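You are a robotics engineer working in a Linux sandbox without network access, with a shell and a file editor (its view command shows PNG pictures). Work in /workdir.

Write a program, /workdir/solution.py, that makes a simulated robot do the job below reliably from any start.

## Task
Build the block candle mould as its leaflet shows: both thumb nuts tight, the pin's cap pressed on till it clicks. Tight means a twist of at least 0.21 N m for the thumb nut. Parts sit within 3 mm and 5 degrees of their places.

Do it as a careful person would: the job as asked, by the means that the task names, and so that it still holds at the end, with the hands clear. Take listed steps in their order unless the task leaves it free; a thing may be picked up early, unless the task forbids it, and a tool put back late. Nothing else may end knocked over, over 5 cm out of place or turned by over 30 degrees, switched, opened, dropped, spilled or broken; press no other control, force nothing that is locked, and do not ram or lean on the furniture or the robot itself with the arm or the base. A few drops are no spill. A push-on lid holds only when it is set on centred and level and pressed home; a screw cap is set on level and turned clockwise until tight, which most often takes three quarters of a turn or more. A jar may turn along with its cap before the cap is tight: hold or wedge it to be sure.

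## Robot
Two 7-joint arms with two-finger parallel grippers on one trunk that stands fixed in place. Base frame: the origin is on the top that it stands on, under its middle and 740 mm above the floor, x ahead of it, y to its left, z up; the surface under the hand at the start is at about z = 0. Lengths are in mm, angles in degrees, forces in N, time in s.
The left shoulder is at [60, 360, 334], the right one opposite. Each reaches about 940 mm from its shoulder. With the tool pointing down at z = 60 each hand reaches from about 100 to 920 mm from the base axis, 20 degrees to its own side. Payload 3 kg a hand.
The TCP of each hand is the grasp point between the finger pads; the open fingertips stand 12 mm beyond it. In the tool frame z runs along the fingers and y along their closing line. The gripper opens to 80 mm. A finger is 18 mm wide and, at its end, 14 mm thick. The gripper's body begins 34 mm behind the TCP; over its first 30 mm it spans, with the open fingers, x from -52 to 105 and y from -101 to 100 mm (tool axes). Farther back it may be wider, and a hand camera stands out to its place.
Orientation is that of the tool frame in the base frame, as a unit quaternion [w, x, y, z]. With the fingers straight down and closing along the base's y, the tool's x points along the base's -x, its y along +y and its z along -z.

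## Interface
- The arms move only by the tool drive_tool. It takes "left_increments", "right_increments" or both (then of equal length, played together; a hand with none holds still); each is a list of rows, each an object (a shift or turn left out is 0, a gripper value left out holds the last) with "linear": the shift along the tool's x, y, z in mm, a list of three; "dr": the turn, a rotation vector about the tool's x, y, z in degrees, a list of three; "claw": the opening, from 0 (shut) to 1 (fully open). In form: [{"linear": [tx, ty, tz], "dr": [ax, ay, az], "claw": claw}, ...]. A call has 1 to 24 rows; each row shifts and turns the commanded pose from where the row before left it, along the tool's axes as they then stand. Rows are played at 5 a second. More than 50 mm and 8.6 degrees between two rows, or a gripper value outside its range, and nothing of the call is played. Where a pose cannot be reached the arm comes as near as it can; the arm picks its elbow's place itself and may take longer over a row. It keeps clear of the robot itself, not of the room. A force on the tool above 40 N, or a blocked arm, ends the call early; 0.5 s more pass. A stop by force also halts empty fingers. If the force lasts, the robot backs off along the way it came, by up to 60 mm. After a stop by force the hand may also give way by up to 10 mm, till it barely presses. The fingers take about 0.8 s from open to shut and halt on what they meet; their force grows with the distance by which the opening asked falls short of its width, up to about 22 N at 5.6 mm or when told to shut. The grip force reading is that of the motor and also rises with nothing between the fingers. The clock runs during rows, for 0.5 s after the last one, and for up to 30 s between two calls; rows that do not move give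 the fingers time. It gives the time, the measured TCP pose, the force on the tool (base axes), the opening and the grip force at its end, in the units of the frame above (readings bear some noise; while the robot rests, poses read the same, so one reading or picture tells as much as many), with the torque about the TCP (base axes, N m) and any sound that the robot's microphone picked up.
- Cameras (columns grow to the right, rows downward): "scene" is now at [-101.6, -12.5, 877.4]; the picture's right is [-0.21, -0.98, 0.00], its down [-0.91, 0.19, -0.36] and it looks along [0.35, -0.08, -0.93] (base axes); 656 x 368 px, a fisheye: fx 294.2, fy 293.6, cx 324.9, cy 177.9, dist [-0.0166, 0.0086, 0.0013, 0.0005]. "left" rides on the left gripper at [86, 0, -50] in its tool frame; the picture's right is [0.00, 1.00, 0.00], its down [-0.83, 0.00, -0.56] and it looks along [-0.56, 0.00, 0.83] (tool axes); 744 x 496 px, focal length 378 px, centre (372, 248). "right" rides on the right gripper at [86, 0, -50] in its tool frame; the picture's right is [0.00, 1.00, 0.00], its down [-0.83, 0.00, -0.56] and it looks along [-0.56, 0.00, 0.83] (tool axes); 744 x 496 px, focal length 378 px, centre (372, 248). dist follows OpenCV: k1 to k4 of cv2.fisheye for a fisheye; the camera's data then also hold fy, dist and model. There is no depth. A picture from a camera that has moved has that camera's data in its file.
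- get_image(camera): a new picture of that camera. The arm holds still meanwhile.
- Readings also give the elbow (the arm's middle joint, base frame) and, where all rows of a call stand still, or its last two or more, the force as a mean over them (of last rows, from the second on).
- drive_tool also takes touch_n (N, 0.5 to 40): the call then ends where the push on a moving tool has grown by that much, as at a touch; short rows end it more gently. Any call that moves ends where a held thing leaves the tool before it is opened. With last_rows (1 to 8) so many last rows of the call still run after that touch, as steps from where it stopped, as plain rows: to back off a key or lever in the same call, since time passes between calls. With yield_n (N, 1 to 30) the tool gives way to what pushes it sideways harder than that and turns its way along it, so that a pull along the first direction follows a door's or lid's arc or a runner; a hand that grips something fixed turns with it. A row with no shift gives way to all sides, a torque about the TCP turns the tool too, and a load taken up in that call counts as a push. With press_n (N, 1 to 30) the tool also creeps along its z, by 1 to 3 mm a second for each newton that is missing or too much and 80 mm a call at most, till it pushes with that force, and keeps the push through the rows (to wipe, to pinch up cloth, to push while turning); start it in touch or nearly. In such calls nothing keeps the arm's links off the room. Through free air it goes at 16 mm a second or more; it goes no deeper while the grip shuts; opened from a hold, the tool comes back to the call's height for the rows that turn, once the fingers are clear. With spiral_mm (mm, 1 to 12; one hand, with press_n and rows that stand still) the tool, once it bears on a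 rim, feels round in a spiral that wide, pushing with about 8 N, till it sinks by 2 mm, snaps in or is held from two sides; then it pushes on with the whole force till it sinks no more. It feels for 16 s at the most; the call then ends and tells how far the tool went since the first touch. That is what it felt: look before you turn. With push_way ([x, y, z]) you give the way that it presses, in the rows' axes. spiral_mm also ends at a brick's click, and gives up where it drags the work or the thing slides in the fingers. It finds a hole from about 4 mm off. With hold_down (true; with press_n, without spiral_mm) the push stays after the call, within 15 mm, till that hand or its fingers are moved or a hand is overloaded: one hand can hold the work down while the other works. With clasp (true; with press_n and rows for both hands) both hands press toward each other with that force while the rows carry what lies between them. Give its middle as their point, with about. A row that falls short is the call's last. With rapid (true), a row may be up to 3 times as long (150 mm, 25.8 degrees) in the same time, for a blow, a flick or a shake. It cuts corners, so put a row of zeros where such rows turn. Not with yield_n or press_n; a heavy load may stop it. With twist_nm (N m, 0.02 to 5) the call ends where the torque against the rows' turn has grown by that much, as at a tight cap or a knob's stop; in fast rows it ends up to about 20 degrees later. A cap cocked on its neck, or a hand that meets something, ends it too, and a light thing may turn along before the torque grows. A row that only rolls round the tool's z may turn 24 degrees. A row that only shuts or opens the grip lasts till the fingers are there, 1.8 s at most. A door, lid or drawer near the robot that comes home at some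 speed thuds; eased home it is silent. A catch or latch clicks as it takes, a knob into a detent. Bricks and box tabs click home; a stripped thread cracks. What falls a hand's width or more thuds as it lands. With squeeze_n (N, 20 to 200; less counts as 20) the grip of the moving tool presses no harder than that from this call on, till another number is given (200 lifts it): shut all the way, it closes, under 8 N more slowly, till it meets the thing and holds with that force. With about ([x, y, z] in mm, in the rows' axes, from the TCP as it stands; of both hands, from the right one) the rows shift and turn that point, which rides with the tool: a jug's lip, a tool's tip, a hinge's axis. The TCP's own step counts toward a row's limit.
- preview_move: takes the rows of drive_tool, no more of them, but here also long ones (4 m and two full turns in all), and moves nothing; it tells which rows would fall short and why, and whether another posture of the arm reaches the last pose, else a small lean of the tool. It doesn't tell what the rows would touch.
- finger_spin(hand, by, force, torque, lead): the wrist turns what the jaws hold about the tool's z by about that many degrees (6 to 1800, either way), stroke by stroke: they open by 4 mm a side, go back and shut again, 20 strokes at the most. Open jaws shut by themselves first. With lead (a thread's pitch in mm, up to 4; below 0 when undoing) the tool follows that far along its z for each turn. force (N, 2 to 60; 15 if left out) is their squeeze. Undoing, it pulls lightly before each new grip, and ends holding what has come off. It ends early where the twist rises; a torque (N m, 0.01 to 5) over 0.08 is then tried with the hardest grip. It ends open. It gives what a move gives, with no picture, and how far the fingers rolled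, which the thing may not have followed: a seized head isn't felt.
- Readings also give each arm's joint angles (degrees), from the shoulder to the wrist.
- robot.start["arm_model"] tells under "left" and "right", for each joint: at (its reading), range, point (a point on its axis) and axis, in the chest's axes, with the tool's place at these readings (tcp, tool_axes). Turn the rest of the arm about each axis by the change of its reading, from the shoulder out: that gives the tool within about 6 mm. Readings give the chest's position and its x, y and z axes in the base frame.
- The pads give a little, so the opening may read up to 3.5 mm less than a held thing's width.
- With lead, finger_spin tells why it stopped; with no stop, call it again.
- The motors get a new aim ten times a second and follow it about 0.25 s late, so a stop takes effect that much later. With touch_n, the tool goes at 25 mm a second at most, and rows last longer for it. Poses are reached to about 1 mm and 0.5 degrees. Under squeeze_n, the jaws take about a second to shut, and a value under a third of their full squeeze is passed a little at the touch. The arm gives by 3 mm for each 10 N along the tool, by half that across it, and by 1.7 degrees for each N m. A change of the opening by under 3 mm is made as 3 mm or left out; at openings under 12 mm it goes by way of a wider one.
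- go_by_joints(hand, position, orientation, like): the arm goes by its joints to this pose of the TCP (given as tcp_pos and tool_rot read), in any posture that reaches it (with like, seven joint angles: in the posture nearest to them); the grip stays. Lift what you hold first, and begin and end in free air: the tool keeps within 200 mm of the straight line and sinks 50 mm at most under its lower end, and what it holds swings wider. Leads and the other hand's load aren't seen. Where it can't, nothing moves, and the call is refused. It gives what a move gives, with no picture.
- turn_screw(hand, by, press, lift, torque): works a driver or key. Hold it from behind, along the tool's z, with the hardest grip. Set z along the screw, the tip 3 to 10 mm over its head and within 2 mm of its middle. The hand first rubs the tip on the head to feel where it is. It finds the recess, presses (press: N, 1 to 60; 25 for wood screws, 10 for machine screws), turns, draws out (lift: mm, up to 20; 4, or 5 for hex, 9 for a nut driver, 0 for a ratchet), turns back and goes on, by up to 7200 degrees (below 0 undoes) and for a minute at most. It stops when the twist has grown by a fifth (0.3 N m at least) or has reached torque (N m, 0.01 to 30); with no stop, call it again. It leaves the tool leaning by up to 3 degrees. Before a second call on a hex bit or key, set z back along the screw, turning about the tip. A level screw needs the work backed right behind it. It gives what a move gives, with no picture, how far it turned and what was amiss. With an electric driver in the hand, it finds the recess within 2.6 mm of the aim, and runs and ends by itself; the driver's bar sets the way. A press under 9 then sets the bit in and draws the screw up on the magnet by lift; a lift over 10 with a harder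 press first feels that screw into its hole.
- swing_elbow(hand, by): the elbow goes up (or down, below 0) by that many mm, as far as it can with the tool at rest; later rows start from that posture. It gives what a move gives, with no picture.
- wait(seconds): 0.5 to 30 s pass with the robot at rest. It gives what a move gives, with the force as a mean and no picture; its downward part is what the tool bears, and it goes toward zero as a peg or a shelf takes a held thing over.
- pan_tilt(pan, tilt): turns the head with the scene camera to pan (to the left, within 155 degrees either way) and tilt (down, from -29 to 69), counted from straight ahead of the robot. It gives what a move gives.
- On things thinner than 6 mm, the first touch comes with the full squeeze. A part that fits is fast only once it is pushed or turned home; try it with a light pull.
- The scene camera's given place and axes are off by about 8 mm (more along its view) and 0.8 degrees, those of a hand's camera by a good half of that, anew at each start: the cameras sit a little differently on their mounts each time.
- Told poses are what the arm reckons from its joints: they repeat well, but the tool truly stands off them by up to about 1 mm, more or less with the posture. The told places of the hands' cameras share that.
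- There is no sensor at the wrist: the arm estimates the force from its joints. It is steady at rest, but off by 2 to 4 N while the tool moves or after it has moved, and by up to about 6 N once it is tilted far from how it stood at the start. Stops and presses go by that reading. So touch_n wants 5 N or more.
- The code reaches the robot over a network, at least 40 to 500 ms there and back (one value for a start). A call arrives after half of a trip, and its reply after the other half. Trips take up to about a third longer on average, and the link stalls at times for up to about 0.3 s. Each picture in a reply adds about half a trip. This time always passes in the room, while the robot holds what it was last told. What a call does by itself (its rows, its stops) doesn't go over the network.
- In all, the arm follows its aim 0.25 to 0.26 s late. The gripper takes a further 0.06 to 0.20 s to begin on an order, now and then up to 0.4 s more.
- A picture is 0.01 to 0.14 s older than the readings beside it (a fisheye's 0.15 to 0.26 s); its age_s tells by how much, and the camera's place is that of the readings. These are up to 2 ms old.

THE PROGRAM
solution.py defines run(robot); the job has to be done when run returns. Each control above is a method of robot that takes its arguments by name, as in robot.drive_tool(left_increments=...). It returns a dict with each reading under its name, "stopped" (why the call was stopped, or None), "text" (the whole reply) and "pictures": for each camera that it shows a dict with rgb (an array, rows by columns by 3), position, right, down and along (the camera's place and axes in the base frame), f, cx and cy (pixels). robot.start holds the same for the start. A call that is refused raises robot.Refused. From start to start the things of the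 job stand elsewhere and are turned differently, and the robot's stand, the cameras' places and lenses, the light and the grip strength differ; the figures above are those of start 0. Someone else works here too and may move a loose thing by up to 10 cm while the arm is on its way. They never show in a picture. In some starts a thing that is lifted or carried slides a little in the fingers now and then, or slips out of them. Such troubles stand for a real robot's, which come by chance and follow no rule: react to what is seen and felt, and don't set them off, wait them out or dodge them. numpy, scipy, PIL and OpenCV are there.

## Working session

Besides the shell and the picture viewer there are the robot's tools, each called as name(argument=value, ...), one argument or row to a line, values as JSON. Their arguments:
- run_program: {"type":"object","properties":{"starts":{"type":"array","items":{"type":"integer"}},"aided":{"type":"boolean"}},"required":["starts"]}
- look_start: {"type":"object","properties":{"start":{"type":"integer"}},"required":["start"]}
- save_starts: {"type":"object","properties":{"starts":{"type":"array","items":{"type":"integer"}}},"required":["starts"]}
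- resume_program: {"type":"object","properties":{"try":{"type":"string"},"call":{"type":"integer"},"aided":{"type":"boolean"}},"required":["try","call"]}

Start 0 reads:
clock: 0.0
left_tcp_pos: [576.0, 173.3, 250.1]
left_tool_rot: [0.0, 0.0, 1.0, 0.0]
left_wrist_force: [0.0, 0.0, 0.0]
left_ft_torque: [0.0, 0.0, 0.0]
left_gripper_width: 80.0
left_finger_force: 0.1
left_joint angles: [15.4, 5.7, 4.6, 124.3, -0.6, 50.0, 20.4]
left_elbow: [167.0, 324.0, 640.0]
right_tcp_pos: [590.7, -361.9, 346.6]
right_tool_rot: [0.0, 0.0, 1.0, 0.0]
right_wrist_force: [0.0, 0.0, 0.0]
right_ft_torque: [0.0, 0.0, 0.0]
right_gripper_width: 80.0
right_finger_force: 0.0
right_joint angles: [0.0, -3.5, -0.2, 120.5, 0.0, 63.0, -0.2]
right_elbow: [123.1, -360.0, 653.9]
chest position: [-0.0, 0.0, 333.9]
chest axes: [[1.0, 0.0, 0.0], [0.0, 1.0, 0.0], [0.0, 0.0, 1.0]]
head pan, tilt: [-12.0, 68.8]
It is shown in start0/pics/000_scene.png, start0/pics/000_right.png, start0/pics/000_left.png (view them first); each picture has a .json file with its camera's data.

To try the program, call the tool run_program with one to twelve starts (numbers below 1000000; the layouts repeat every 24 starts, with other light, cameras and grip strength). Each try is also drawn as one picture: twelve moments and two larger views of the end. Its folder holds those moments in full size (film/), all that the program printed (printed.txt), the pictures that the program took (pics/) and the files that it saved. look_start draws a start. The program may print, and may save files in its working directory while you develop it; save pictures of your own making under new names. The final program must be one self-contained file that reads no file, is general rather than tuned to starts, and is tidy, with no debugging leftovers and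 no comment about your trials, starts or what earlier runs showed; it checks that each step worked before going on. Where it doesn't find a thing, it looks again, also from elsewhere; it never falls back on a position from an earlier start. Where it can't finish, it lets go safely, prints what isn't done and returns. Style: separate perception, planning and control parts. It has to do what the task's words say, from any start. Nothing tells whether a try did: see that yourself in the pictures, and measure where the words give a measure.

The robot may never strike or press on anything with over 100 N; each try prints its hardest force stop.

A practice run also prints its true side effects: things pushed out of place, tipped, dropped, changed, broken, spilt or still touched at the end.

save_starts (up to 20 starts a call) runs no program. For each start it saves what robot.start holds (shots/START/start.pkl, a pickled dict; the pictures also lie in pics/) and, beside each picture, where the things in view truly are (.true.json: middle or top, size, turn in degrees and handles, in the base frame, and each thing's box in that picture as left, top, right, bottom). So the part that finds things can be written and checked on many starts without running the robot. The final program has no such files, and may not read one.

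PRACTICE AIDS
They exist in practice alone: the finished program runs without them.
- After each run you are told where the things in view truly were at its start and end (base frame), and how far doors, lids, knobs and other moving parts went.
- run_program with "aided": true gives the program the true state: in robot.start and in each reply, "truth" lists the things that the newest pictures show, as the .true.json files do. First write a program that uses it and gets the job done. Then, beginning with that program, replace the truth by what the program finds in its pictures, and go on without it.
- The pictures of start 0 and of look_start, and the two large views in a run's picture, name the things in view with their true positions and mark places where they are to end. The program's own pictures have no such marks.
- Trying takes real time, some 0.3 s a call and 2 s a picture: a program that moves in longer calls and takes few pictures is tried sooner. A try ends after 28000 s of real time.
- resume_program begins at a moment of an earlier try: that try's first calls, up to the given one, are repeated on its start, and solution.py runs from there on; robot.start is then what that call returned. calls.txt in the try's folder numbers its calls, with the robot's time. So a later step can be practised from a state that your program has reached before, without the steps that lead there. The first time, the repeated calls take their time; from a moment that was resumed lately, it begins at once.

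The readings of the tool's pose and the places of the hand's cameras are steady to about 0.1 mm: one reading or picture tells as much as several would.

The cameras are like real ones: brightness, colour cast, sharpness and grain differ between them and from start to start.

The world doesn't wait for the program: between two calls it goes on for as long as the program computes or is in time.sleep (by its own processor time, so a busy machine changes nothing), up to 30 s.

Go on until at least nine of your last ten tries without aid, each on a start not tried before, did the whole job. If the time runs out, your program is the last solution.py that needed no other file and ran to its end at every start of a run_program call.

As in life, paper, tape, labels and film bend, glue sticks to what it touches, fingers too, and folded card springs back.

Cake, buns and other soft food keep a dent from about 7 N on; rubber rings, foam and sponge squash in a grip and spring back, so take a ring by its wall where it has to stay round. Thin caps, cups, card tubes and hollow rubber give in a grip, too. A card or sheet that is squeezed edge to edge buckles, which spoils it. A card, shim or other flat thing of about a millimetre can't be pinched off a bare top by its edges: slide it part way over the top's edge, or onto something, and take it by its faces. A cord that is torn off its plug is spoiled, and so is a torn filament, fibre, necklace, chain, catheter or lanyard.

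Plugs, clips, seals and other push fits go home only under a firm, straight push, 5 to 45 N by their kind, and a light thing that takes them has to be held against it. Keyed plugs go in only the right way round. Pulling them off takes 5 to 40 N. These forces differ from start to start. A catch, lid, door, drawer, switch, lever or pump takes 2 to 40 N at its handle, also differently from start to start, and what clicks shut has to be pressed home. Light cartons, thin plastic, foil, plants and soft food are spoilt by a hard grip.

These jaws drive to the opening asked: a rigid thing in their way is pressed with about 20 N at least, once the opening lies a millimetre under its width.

```bash
cd /workdir; ls -laR . | head -50; cat start0/pics/*.json; nproc; free -g; python3 -c "import cv2, scipy, numpy; print(cv2.__version__, scipy.__version__, numpy.__version__)"
```

```text
.:
total 16
drwxr-xr-x  4 agent agent 4096 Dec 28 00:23 .
drwxr-xr-x 22 root  root  4096 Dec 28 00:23 ..
drwxr-xr-x  2 agent agent 4096 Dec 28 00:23 pics
drwxr-xr-x  3 agent agent 4096 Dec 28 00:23 start0

./pics:
total 8
drwxr-xr-x 2 agent agent 4096 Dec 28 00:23 .
drwxr-xr-x 4 agent agent 4096 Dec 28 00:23 ..

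./start0:
total 12
drwxr-xr-x 3 agent agent 4096 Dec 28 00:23 .
drwxr-xr-x 4 agent agent 4096 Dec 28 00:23 ..
drwxr-xr-x 2 agent agent 4096 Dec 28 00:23 pics

./start0/pics:
total 1376
drwxr-xr-x 2 agent agent   4096 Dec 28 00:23 .
drwxr-xr-x 3 agent agent   4096 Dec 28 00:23 ..
-rw-r--r-- 1 agent agent    191 Jan  1  1970 000_left.json
-rw-r--r-- 1 agent agent 457674 Jan  1  1970 000_left.png
-rw-r--r-- 1 agent agent    191 Jan  1  1970 000_right.json
-rw-r--r-- 1 agent agent 543833 Jan  1  1970 000_right.png
-rw-r--r-- 1 agent agent    271 Jan  1  1970 000_scene.json
-rw-r--r-- 1 agent agent 382381 Jan  1  1970 000_scene.png
{"position": [489.6, 172.2, 300.5], "right": [0.0004, 1.0, 0.0001], "down": [0.8271, -0.0004, 0.562], "along": [0.562, -0.0001, -0.8271], "f": 377.6, "cx": 372.0, "cy": 248.0, "age_s": 0.062}{"position": [505.0, -362.1, 397.9], "right": [0.0005, 1.0, 0.0], "down": [0.8274, -0.0004, 0.5615], "along": [0.5615, -0.0002, -0.8274], "f": 377.6, "cx": 372.0, "cy": 248.0, "age_s": 0.083}{"position": [-101.6, -12.5, 877.4], "right": [-0.2086, -0.978, 0.0], "down": [-0.9115, 0.1944, -0.3624], "along": [0.3544, -0.0756, -0.932], "f": 294.2, "cx": 324.9, "cy": 177.9, "fy": 293.6, "dist": [-0.0166, 0.0086, 0.0013, 0.0005], "model": "fisheye", "age_s": 0.206}2
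               total        used        free      shared  buff/cache   available
Mem:               3           0           3           0           0           3
Swap:              0           0           0
4.12.0 1.16.1 2.3.5
```

View /workdir/start0/pics/000_scene.png

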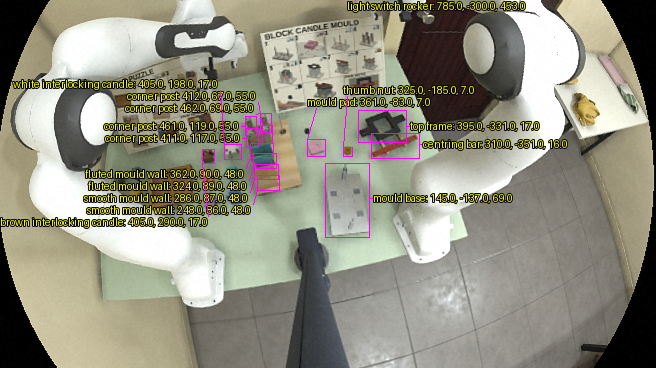

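View /workdir/start0/pics/000_right.png

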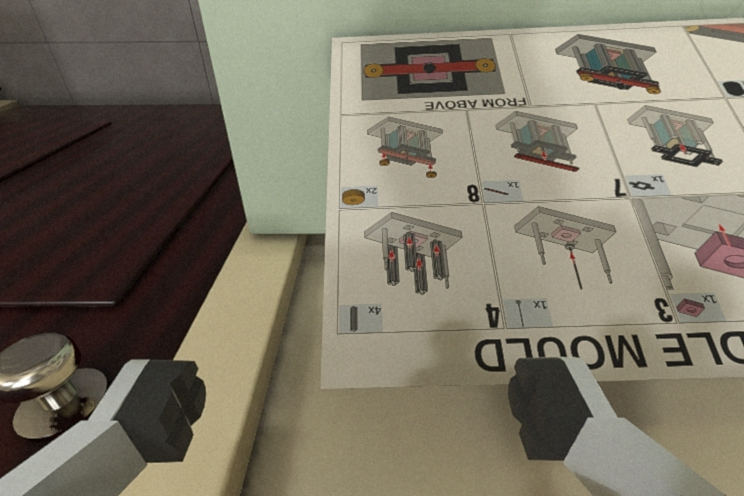

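View /workdir/start0/pics/000_left.png

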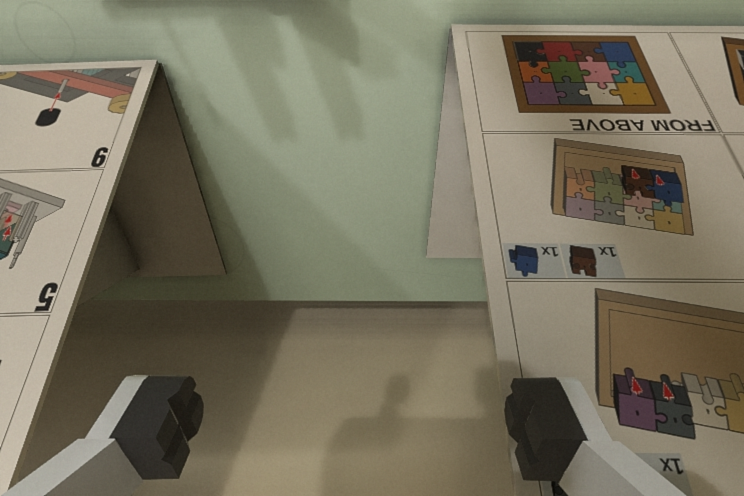

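save_starts(
  starts=[0,1,2,3,4,5,6,7,8,9,10,11],
)

```text
shots/0: start.pkl, pics/000_scene.true.json, pics/000_right.true.json, pics/000_left.true.json
shots/1: start.pkl, pics/000_scene.true.json, pics/000_right.true.json, pics/000_left.true.json
shots/2: start.pkl, pics/000_scene.true.json, pics/000_right.true.json, pics/000_left.true.json
shots/3: start.pkl, pics/000_scene.true.json, pics/000_right.true.json, pics/000_left.true.json
shots/4: start.pkl, pics/000_scene.true.json, pics/000_right.true.json, pics/000_left.true.json
shots/5: start.pkl, pics/000_scene.true.json, pics/000_right.true.json, pics/000_left.true.json
shots/6: start.pkl, pics/000_scene.true.json, pics/000_right.true.json, pics/000_left.true.json
shots/7: start.pkl, pics/000_scene.true.json, pics/000_right.true.json, pics/000_left.true.json
shots/8: start.pkl, pics/000_scene.true.json, pics/000_right.true.json, pics/000_left.true.json
shots/9: start.pkl, pics/000_scene.true.json, pics/000_right.true.json, pics/000_left.true.json
shots/10: start.pkl, pics/000_scene.true.json, pics/000_right.true.json, pics/000_left.true.json
shots/11: start.pkl, pics/000_scene.true.json, pics/000_right.true.json, pics/000_left.true.json
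```

look_start(
  start=1,
)

```text
clock: 0.0
left_tcp_pos: [484.1, -31.5, 346.4]
left_tool_rot: [0.0, -0.001, 1.0, 0.0]
left_wrist_force: [0.0, 0.0, 0.0]
left_ft_torque: [0.0, 0.0, 0.0]
left_gripper_width: 79.9
left_finger_force: 0.1
left_joint angles: [37.2, 4.5, 5.7, 110.8, -0.5, 64.7, 43.1]
left_elbow: [140.0, 289.0, 643.0]
right_tcp_pos: [399.5, -504.0, 325.2]
right_tool_rot: [0.0, -0.001, 1.0, 0.0]
right_wrist_force: [0.0, 0.0, 0.0]
right_ft_torque: [0.0, 0.0, 0.0]
right_gripper_width: 79.9
right_finger_force: 0.1
right_joint angles: [-23.4, -31.6, 0.4, 150.6, 0.2, 61.0, -23.3]
right_elbow: [-27.0, -322.0, 646.0]
chest position: [0.1, 0.1, 334.2]
chest axes: [[1.0, 0.0004, 0.0], [-0.0004, 1.0, 0.0], [0.0, 0.0, 1.0]]
head pan, tilt: [-63.6, 65.3]
pictures: runs/002_start1/pics/000_scene.png, runs/002_start1/pics/000_right.png, runs/002_start1/pics/000_left.png
```

```bash
cd /workdir; python3 -c "
import json
for n in ['scene','left','right']:
    d=json.load(open(f'shots/0/pics/000_{n}.true.json'))
    print(n)
    for t in (d if isinstance(d,list) else d.items()): print('  ',t)
import pickle
s=pickle.load(open('shots/0/start.pkl','rb'))
for k,v in s.items():
    if k=='pictures':
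        for c,p in v.items(): print(c,{a:(b if a!='rgb' else b.shape) for a,b in p.items()})
    else: print(k,':',v)
"
```

```text
scene
   ('time_s', 0.0)
   ('things', [{'name': 'mould base', 'centre': [145.0, -137.0, 69.0], 'size': [190.0, 112.0, 138.0], 'yaw': -6.0, 'tilt': 0, 'foot_top_z': [0.0, 138.0], 'box': [325, 163, 369, 237]}, {'name': 'mould pad', 'centre': [361.0, -83.0, 7.0], 'size': [46.0, 46.0, 14.0], 'yaw': 97.0, 'tilt': 0, 'foot_top_z': [0.0, 14.0], 'box': [307, 139, 325, 156]}, {'name': 'corner post', 'centre': [461.0, 119.0, 55.0], 'size': [18.0, 18.0, 100.0], 'yaw': -88.0, 'tilt': 0, 'foot_top_z': [5.0, 105.0], 'box': [245, 116, 256, 135]}, {'name': 'corner post', 'centre': [462.0, 69.0, 55.0], 'size': [18.0, 18.0, 100.0], 'yaw': -88.0, 'tilt': 0, 'foot_top_z': [5.0, 105.0], 'box': [260, 113, 271, 132]}, {'name': 'corner post', 'centre': [411.0, 117.0, 55.0], 'size': [18.0, 18.0, 100.0], 'yaw': -88.0, 'tilt': 0, 'foot_top_z': [5.0, 105.0], 'box': [246, 128, 258, 147]}, {'name': 'corner post', 'centre': [412.0, 67.0, 55.0], 'size': [18.0, 18.0, 100.0], 'yaw': -88.0, 'tilt': 0, 'foot_top_z': [5.0, 105.0], 'box': [262, 125, 272, 143]}, {'name': 'fluted mould wall', 'centre': [362.0, 90.0, 48.0], 'size': [61.0, 4.0, 86.0], 'yaw': -88.0, 'tilt': 0, 'foot_top_z': [5.0, 91.0], 'box': [250, 143, 273, 157]}, {'name': 'fluted mould wall', 'centre': [324.0, 89.0, 48.0], 'size': [61.0, 4.0, 86.0], 'yaw': -88.0, 'tilt': 0, 'foot_top_z': [5.0, 91.0], 'box': [253, 153, 276, 168]}, {'name': 'smooth mould wall', 'centre': [286.0, 87.0, 48.0], 'size': [61.0, 4.0, 86.0], 'yaw': -88.0, 'tilt': 0, 'foot_top_z': [5.0, 91.0], 'box': [254, 164, 278, 179]}, {'name': 'smooth mould wall', 'centre': [248.0, 86.0, 48.0], 'size': [61.0, 4.0, 86.0], 'yaw': -88.0, 'tilt': 0, 'foot_top_z':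 [5.0, 91.0], 'box': [257, 175, 279, 190]}, {'name': 'top frame', 'centre': [395.0, -331.0, 17.0], 'size': [180.0, 94.0, 10.0], 'yaw': -77.0, 'tilt': 0, 'foot_top_z': [12.0, 22.0], 'box': [358, 110, 406, 142]}, {'name': 'centring bar', 'centre': [310.0, -351.0, 16.0], 'size': [180.0, 18.0, 8.0], 'yaw': -77.0, 'tilt': 0, 'foot_top_z': [12.0, 20.0], 'box': [371, 133, 419, 158]}, {'name': 'thumb nut', 'centre': [325.0, -185.0, 7.0], 'size': [28.0, 28.0, 14.0], 'yaw': 170.0, 'tilt': 0, 'foot_top_z': [0.0, 14.0], 'box': [343, 147, 352, 156]}, {'name': 'light switch rocker', 'centre': [785.0, -300.0, 453.0], 'handles': [[785.0, -300.0, 433.0]], 'moves': 'turns', 'axis': [0.0, -1.0, 0.0], 'pivot': [786.0, -300.0, 453.0], 'now': 7.0, 'shut_open': [-7.0, 7.0], 'box': [347, -49, 364, -33]}, {'name': 'white interlocking candle', 'centre': [405.0, 198.0, 17.0], 'size': [46.0, 35.0, 34.0], 'yaw': -85.0, 'tilt': 0, 'foot_top_z': [0.0, 34.0], 'box': [224, 144, 241, 159]}, {'name': 'brown interlocking candle', 'centre': [405.0, 290.0, 17.0], 'size': [35.0, 35.0, 34.0], 'yaw': -96.0, 'tilt': 0, 'foot_top_z': [0.0, 34.0], 'box': [202, 149, 214, 163]}])
left
   ('time_s', 0.0)
   ('things', [{'name': 'mould base', 'centre': [145.0, -137.0, 69.0], 'size': [190.0, 112.0, 138.0], 'yaw': -6.0, 'tilt': 0, 'foot_top_z': [0.0, 138.0]}, {'name': 'mould pad', 'centre': [361.0, -83.0, 7.0], 'size': [46.0, 46.0, 14.0], 'yaw': 97.0, 'tilt': 0, 'foot_top_z': [0.0, 14.0]}, {'name': 'corner post', 'centre': [461.0, 119.0, 55.0], 'size': [18.0, 18.0, 100.0], 'yaw': -88.0, 'tilt': 0, 'foot_top_z': [5.0, 105.0]}, {'name': 'corner post', 'centre': [462.0, 69.0, 55.0], 'size': [18.0, 18.0, 100.0], 'yaw': -88.0, 'tilt': 0, 'foot_top_z': [5.0, 105.0]}, {'name': 'corner post', 'centre': [411.0, 117.0, 55.0], 'size':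 [18.0, 18.0, 100.0], 'yaw': -88.0, 'tilt': 0, 'foot_top_z': [5.0, 105.0]}, {'name': 'corner post', 'centre': [412.0, 67.0, 55.0], 'size': [18.0, 18.0, 100.0], 'yaw': -88.0, 'tilt': 0, 'foot_top_z': [5.0, 105.0]}, {'name': 'fluted mould wall', 'centre': [362.0, 90.0, 48.0], 'size': [61.0, 4.0, 86.0], 'yaw': -88.0, 'tilt': 0, 'foot_top_z': [5.0, 91.0]}, {'name': 'fluted mould wall', 'centre': [324.0, 89.0, 48.0], 'size': [61.0, 4.0, 86.0], 'yaw': -88.0, 'tilt': 0, 'foot_top_z': [5.0, 91.0]}, {'name': 'smooth mould wall', 'centre': [286.0, 87.0, 48.0], 'size': [61.0, 4.0, 86.0], 'yaw': -88.0, 'tilt': 0, 'foot_top_z': [5.0, 91.0]}, {'name': 'smooth mould wall', 'centre': [248.0, 86.0, 48.0], 'size': [61.0, 4.0, 86.0], 'yaw': -88.0, 'tilt': 0, 'foot_top_z': [5.0, 91.0]}, {'name': 'top frame', 'centre': [395.0, -331.0, 17.0], 'size': [180.0, 94.0, 10.0], 'yaw': -77.0, 'tilt': 0, 'foot_top_z': [12.0, 22.0]}, {'name': 'centring bar', 'centre': [310.0, -351.0, 16.0], 'size': [180.0, 18.0, 8.0], 'yaw': -77.0, 'tilt': 0, 'foot_top_z': [12.0, 20.0]}, {'name': 'thumb nut', 'centre': [325.0, -185.0, 7.0], 'size': [28.0, 28.0, 14.0], 'yaw': 170.0, 'tilt': 0, 'foot_top_z': [0.0, 14.0]}, {'name': 'light switch rocker', 'centre': [785.0, -300.0, 453.0], 'handles': [[785.0, -300.0, 433.0]], 'moves': 'turns', 'axis': [0.0, -1.0, 0.0], 'pivot': [786.0, -300.0, 453.0], 'now': 7.0, 'shut_open': [-7.0, 7.0]}, {'name': 'white interlocking candle', 'centre': [405.0, 198.0, 17.0], 'size': [46.0, 35.0, 34.0], 'yaw': -85.0, 'tilt': 0, 'foot_top_z': [0.0, 34.0]}, {'name': 'brown interlocking candle', 'centre': [405.0, 290.0, 17.0], 'size': [35.0, 35.0, 34.0], 'yaw': -96.0, 'tilt': 0, 'foot_top_z': [0.0, 34.0]}])
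right
   ('time_s', 0.0)
   ('things', [{'name': 'mould base', 'centre': [145.0, -137.0, 69.0], 'size': [190.0, 112.0, 138.0], 'yaw': -6.0, 'tilt': 0, 'foot_top_z': [0.0, 138.0]}, {'name': 'mould pad', 'centre': [361.0, -83.0, 7.0], 'size': [46.0, 46.0, 14.0], 'yaw': 97.0, 'tilt': 0, 'foot_top_z': [0.0, 14.0]}, {'name': 'corner post', 'centre': [461.0, 119.0, 55.0], 'size': [18.0, 18.0, 100.0], 'yaw': -88.0, 'tilt': 0, 'foot_top_z': [5.0, 105.0]}, {'name': 'corner post', 'centre': [462.0, 69.0, 55.0], 'size': [18.0, 18.0, 100.0], 'yaw': -88.0, 'tilt': 0, 'foot_top_z': [5.0, 105.0]}, {'name': 'corner post', 'centre': [411.0, 117.0, 55.0], 'size': [18.0, 18.0, 100.0], 'yaw': -88.0, 'tilt': 0, 'foot_top_z': [5.0, 105.0]}, {'name': 'corner post', 'centre': [412.0, 67.0, 55.0], 'size': [18.0, 18.0, 100.0], 'yaw': -88.0, 'tilt': 0, 'foot_top_z': [5.0, 105.0]}, {'name': 'fluted mould wall', 'centre': [362.0, 90.0, 48.0], 'size': [61.0, 4.0, 86.0], 'yaw': -88.0, 'tilt': 0, 'foot_top_z': [5.0, 91.0]}, {'name': 'fluted mould wall', 'centre': [324.0, 89.0, 48.0], 'size': [61.0, 4.0, 86.0], 'yaw': -88.0, 'tilt': 0, 'foot_top_z': [5.0, 91.0]}, {'name': 'smooth mould wall', 'centre': [286.0, 87.0, 48.0], 'size': [61.0, 4.0, 86.0], 'yaw': -88.0, 'tilt': 0, 'foot_top_z': [5.0, 91.0]}, {'name': 'smooth mould wall', 'centre': [248.0, 86.0, 48.0], 'size': [61.0, 4.0, 86.0], 'yaw': -88.0, 'tilt': 0, 'foot_top_z': [5.0, 91.0]}, {'name': 'top frame', 'centre': [395.0, -331.0, 17.0], 'size': [180.0, 94.0, 10.0], 'yaw': -77.0, 'tilt': 0, 'foot_top_z': [12.0, 22.0]}, {'name': 'centring bar', 'centre': [310.0, -351.0, 16.0], 'size': [180.0, 18.0, 8.0], 'yaw': -77.0, 'tilt': 0, 'foot_top_z': [12.0, 20.0]}, {'name': 'thumb nut', 'centre': [325.0, -185.0, 7.0], 'size': [28.0, 28.0, 14.0], 'yaw': 170.0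, 'tilt': 0, 'foot_top_z': [0.0, 14.0]}, {'name': 'light switch rocker', 'centre': [785.0, -300.0, 453.0], 'handles': [[785.0, -300.0, 433.0]], 'moves': 'turns', 'axis': [0.0, -1.0, 0.0], 'pivot': [786.0, -300.0, 453.0], 'now': 7.0, 'shut_open': [-7.0, 7.0]}, {'name': 'white interlocking candle', 'centre': [405.0, 198.0, 17.0], 'size': [46.0, 35.0, 34.0], 'yaw': -85.0, 'tilt': 0, 'foot_top_z': [0.0, 34.0]}, {'name': 'brown interlocking candle', 'centre': [405.0, 290.0, 17.0], 'size': [35.0, 35.0, 34.0], 'yaw': -96.0, 'tilt': 0, 'foot_top_z': [0.0, 34.0]}])
stopped : None
text : clock: 0.0
left_tcp_pos: [576.0, 173.3, 250.1]
left_tool_rot: [0.0, 0.0, 1.0, 0.0]
left_wrist_force: [0.0, 0.0, 0.0]
left_ft_torque: [0.0, 0.0, 0.0]
left_gripper_width: 80.0
left_finger_force: 0.1
left_joint angles: [15.4, 5.7, 4.6, 124.3, -0.6, 50.0, 20.4]
left_elbow: [167.0, 324.0, 640.0]
right_tcp_pos: [590.7, -361.9, 346.6]
right_tool_rot: [0.0, 0.0, 1.0, 0.0]
right_wrist_force: [0.0, 0.0, 0.0]
right_ft_torque: [0.0, 0.0, 0.0]
right_gripper_width: 80.0
right_finger_force: 0.0
right_joint angles: [0.0, -3.5, -0.2, 120.5, 0.0, 63.0, -0.2]
right_elbow: [123.1, -360.0, 653.9]
chest position: [-0.0, 0.0, 333.9]
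chest axes: [[1.0, 0.0, 0.0], [0.0, 1.0, 0.0], [0.0, 0.0, 1.0]]
head pan, tilt: [-12.0, 68.8]
clock : 0.0
left_tcp_pos : [576.0, 173.3, 250.1]
left_tool_rot : [0.0, 0.0, 1.0, 0.0]
left_wrist_force : [0.0, 0.0, 0.0]
left_ft_torque : [0.0, 0.0, 0.0]
left_gripper_width : 80.0
left_finger_force : 0.1
left_joint angles : [15.4, 5.7, 4.6, 124.3, -0.6, 50.0, 20.4]
left_elbow : [167.0, 324.0, 640.0]
right_tcp_pos : [590.7, -361.9, 346.6]
right_tool_rot : [0.0, 0.0, 1.0, 0.0]
right_wrist_force : [0.0, 0.0, 0.0]
right_ft_torque : [0.0, 0.0, 0.0]
right_gripper_width : 80.0
right_finger_force : 0.0
right_joint angles : [0.0, -3.5, -0.2, 120.5, 0.0, 63.0, -0.2]
right_elbow : [123.1, -360.0, 653.9]
chest position : [-0.0, 0.0, 333.9]
chest axes : [[1.0, 0.0, 0.0], [0.0, 1.0, 0.0], [0.0, 0.0, 1.0]]
head pan, tilt : [-12.0, 68.8]
scene {'position': array([-101.6,  -12.5,  877.4]), 'right': array([-0.2086, -0.978 ,  0.    ]), 'down': array([-0.9115,  0.1944, -0.3624]), 'along': array([ 0.3544, -0.0756, -0.932 ]), 'f': 294.2, 'cx': 324.9, 'cy': 177.9, 'fy': 293.6, 'dist': array([-0.0166,  0.0086,  0.0013,  0.0005]), 'model': 'fisheye', 'age_s': 0.206, 'rgb': (368, 656, 3)}
right {'position': array([ 505. , -362.1,  397.9]), 'right': array([5.e-04, 1.e+00, 0.e+00]), 'down': array([ 8.274e-01, -4.000e-04,  5.615e-01]), 'along': array([ 5.615e-01, -2.000e-04, -8.274e-01]), 'f': 377.6, 'cx': 372.0, 'cy': 248.0, 'age_s': 0.083, 'rgb': (496, 744, 3)}
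left {'position': array([489.6, 172.2, 300.5]), 'right': array([4.e-04, 1.e+00, 1.e-04]), 'down': array([ 8.271e-01, -4.000e-04,  5.620e-01]), 'along': array([ 5.620e-01, -1.000e-04, -8.271e-01]), 'f': 377.6, 'cx': 372.0, 'cy': 248.0, 'age_s': 0.062, 'rgb': (496, 744, 3)}
arm_model : {'left': {'at': [15.39, 5.69, 4.57, 124.28, -0.6, 50.02, 20.36], 'range': [[-164.0, 164.0], [-99.0, 99.0], [-164.0, 164.0], [6.0, 174.0], [-164.0, 164.0], [-33.0, 179.0], [-209.0, 119.0]], 'point': [[60.0, 360.0, 0.0], [60.0, 360.0, 0.0], [90.2, 351.7, 314.5], [167.3, 323.6, 306.3], [493.4, 203.9, 123.0], [493.4, 203.9, 123.0], [576.0, 173.3, 16.1]], 'axis': [[0.0, 0.0, -1.0], [0.2653, 0.9642, 0.0], [-0.0955, 0.0263, -0.9951], [0.3409, 0.9401, -0.0079], [-0.719, 0.2661, 0.6421], [0.3472, 0.9378, 0.0001], [-0.0005, 0.0001, 1.0]], 'slides': [False, False, False, False, False, False, False], 'tcp': [576.0, 173.3, -83.9], 'tool_axes': [[-1.0, -0.0007, -0.0005], [-0.0007, 1.0, -0.0001], [0.0005, -0.0001, -1.0]]}, 'right': {'at': [0.03, -3.46, -0.23, 120.46, -0.01, 63.02, -0.21], 'range': [[-164.0, 164.0], [-99.0, 99.0], [-164.0, 164.0], [6.0, 174.0], [-164.0, 164.0], [-33.0, 179.0], [-209.0, 119.0]], 'point': [[60.0, -360.0, 0.0], [60.0, -360.0, 0.0], [41.0, -360.0, 315.5], [123.3, -360.3, 320.4], [502.9, -361.6, 219.6], [502.9, -361.6, 219.6], [590.9, -361.9, 112.6]], 'axis': [[0.0, 0.0, 1.0], [-0.0005, 1.0, 0.0], [-0.0603, 0.0, 0.9982], [0.0035, 1.0, 0.0002], [0.891, -0.003, -0.454], [0.0034, 1.0, 0.0], [-0.0003, 0.0, -1.0]], 'slides': [False, False, False, False, False, False, False], 'tcp': [590.8, -361.9, 12.6], 'tool_axes': [[-1.0, -0.0003, 0.0003], [-0.0003, 1.0, 0.0], [-0.0003, 0.0, -1.0]]}}
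```

View /workdir/runs/002_start1/pics/000_scene.png

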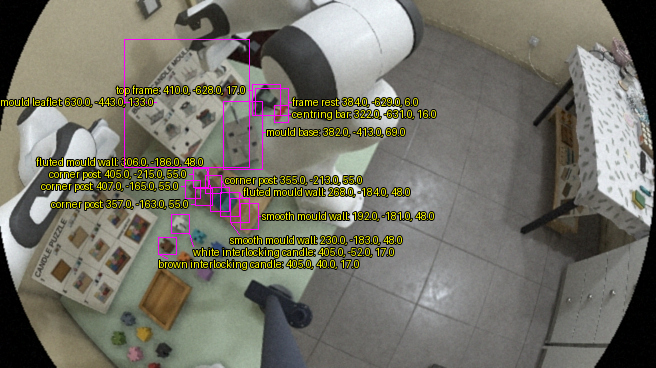

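save_starts(
  starts=[12,13,14,15,16,17,18,19,20,21,22,23],
)

```text
shots/12: start.pkl, pics/000_scene.true.json, pics/000_right.true.json, pics/000_left.true.json
shots/13: start.pkl, pics/000_scene.true.json, pics/000_right.true.json, pics/000_left.true.json
shots/14: start.pkl, pics/000_scene.true.json, pics/000_right.true.json, pics/000_left.true.json
shots/15: start.pkl, pics/000_scene.true.json, pics/000_right.true.json, pics/000_left.true.json
shots/16: start.pkl, pics/000_scene.true.json, pics/000_right.true.json, pics/000_left.true.json
shots/17: start.pkl, pics/000_scene.true.json, pics/000_right.true.json, pics/000_left.true.json
shots/18: start.pkl, pics/000_scene.true.json, pics/000_right.true.json, pics/000_left.true.json
shots/19: start.pkl, pics/000_scene.true.json, pics/000_right.true.json, pics/000_left.true.json
shots/20: start.pkl, pics/000_scene.true.json, pics/000_right.true.json, pics/000_left.true.json
shots/21: start.pkl, pics/000_scene.true.json, pics/000_right.true.json, pics/000_left.true.json
shots/22: start.pkl, pics/000_scene.true.json, pics/000_right.true.json, pics/000_left.true.json
shots/23: start.pkl, pics/000_scene.true.json, pics/000_right.true.json, pics/000_left.true.json
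```

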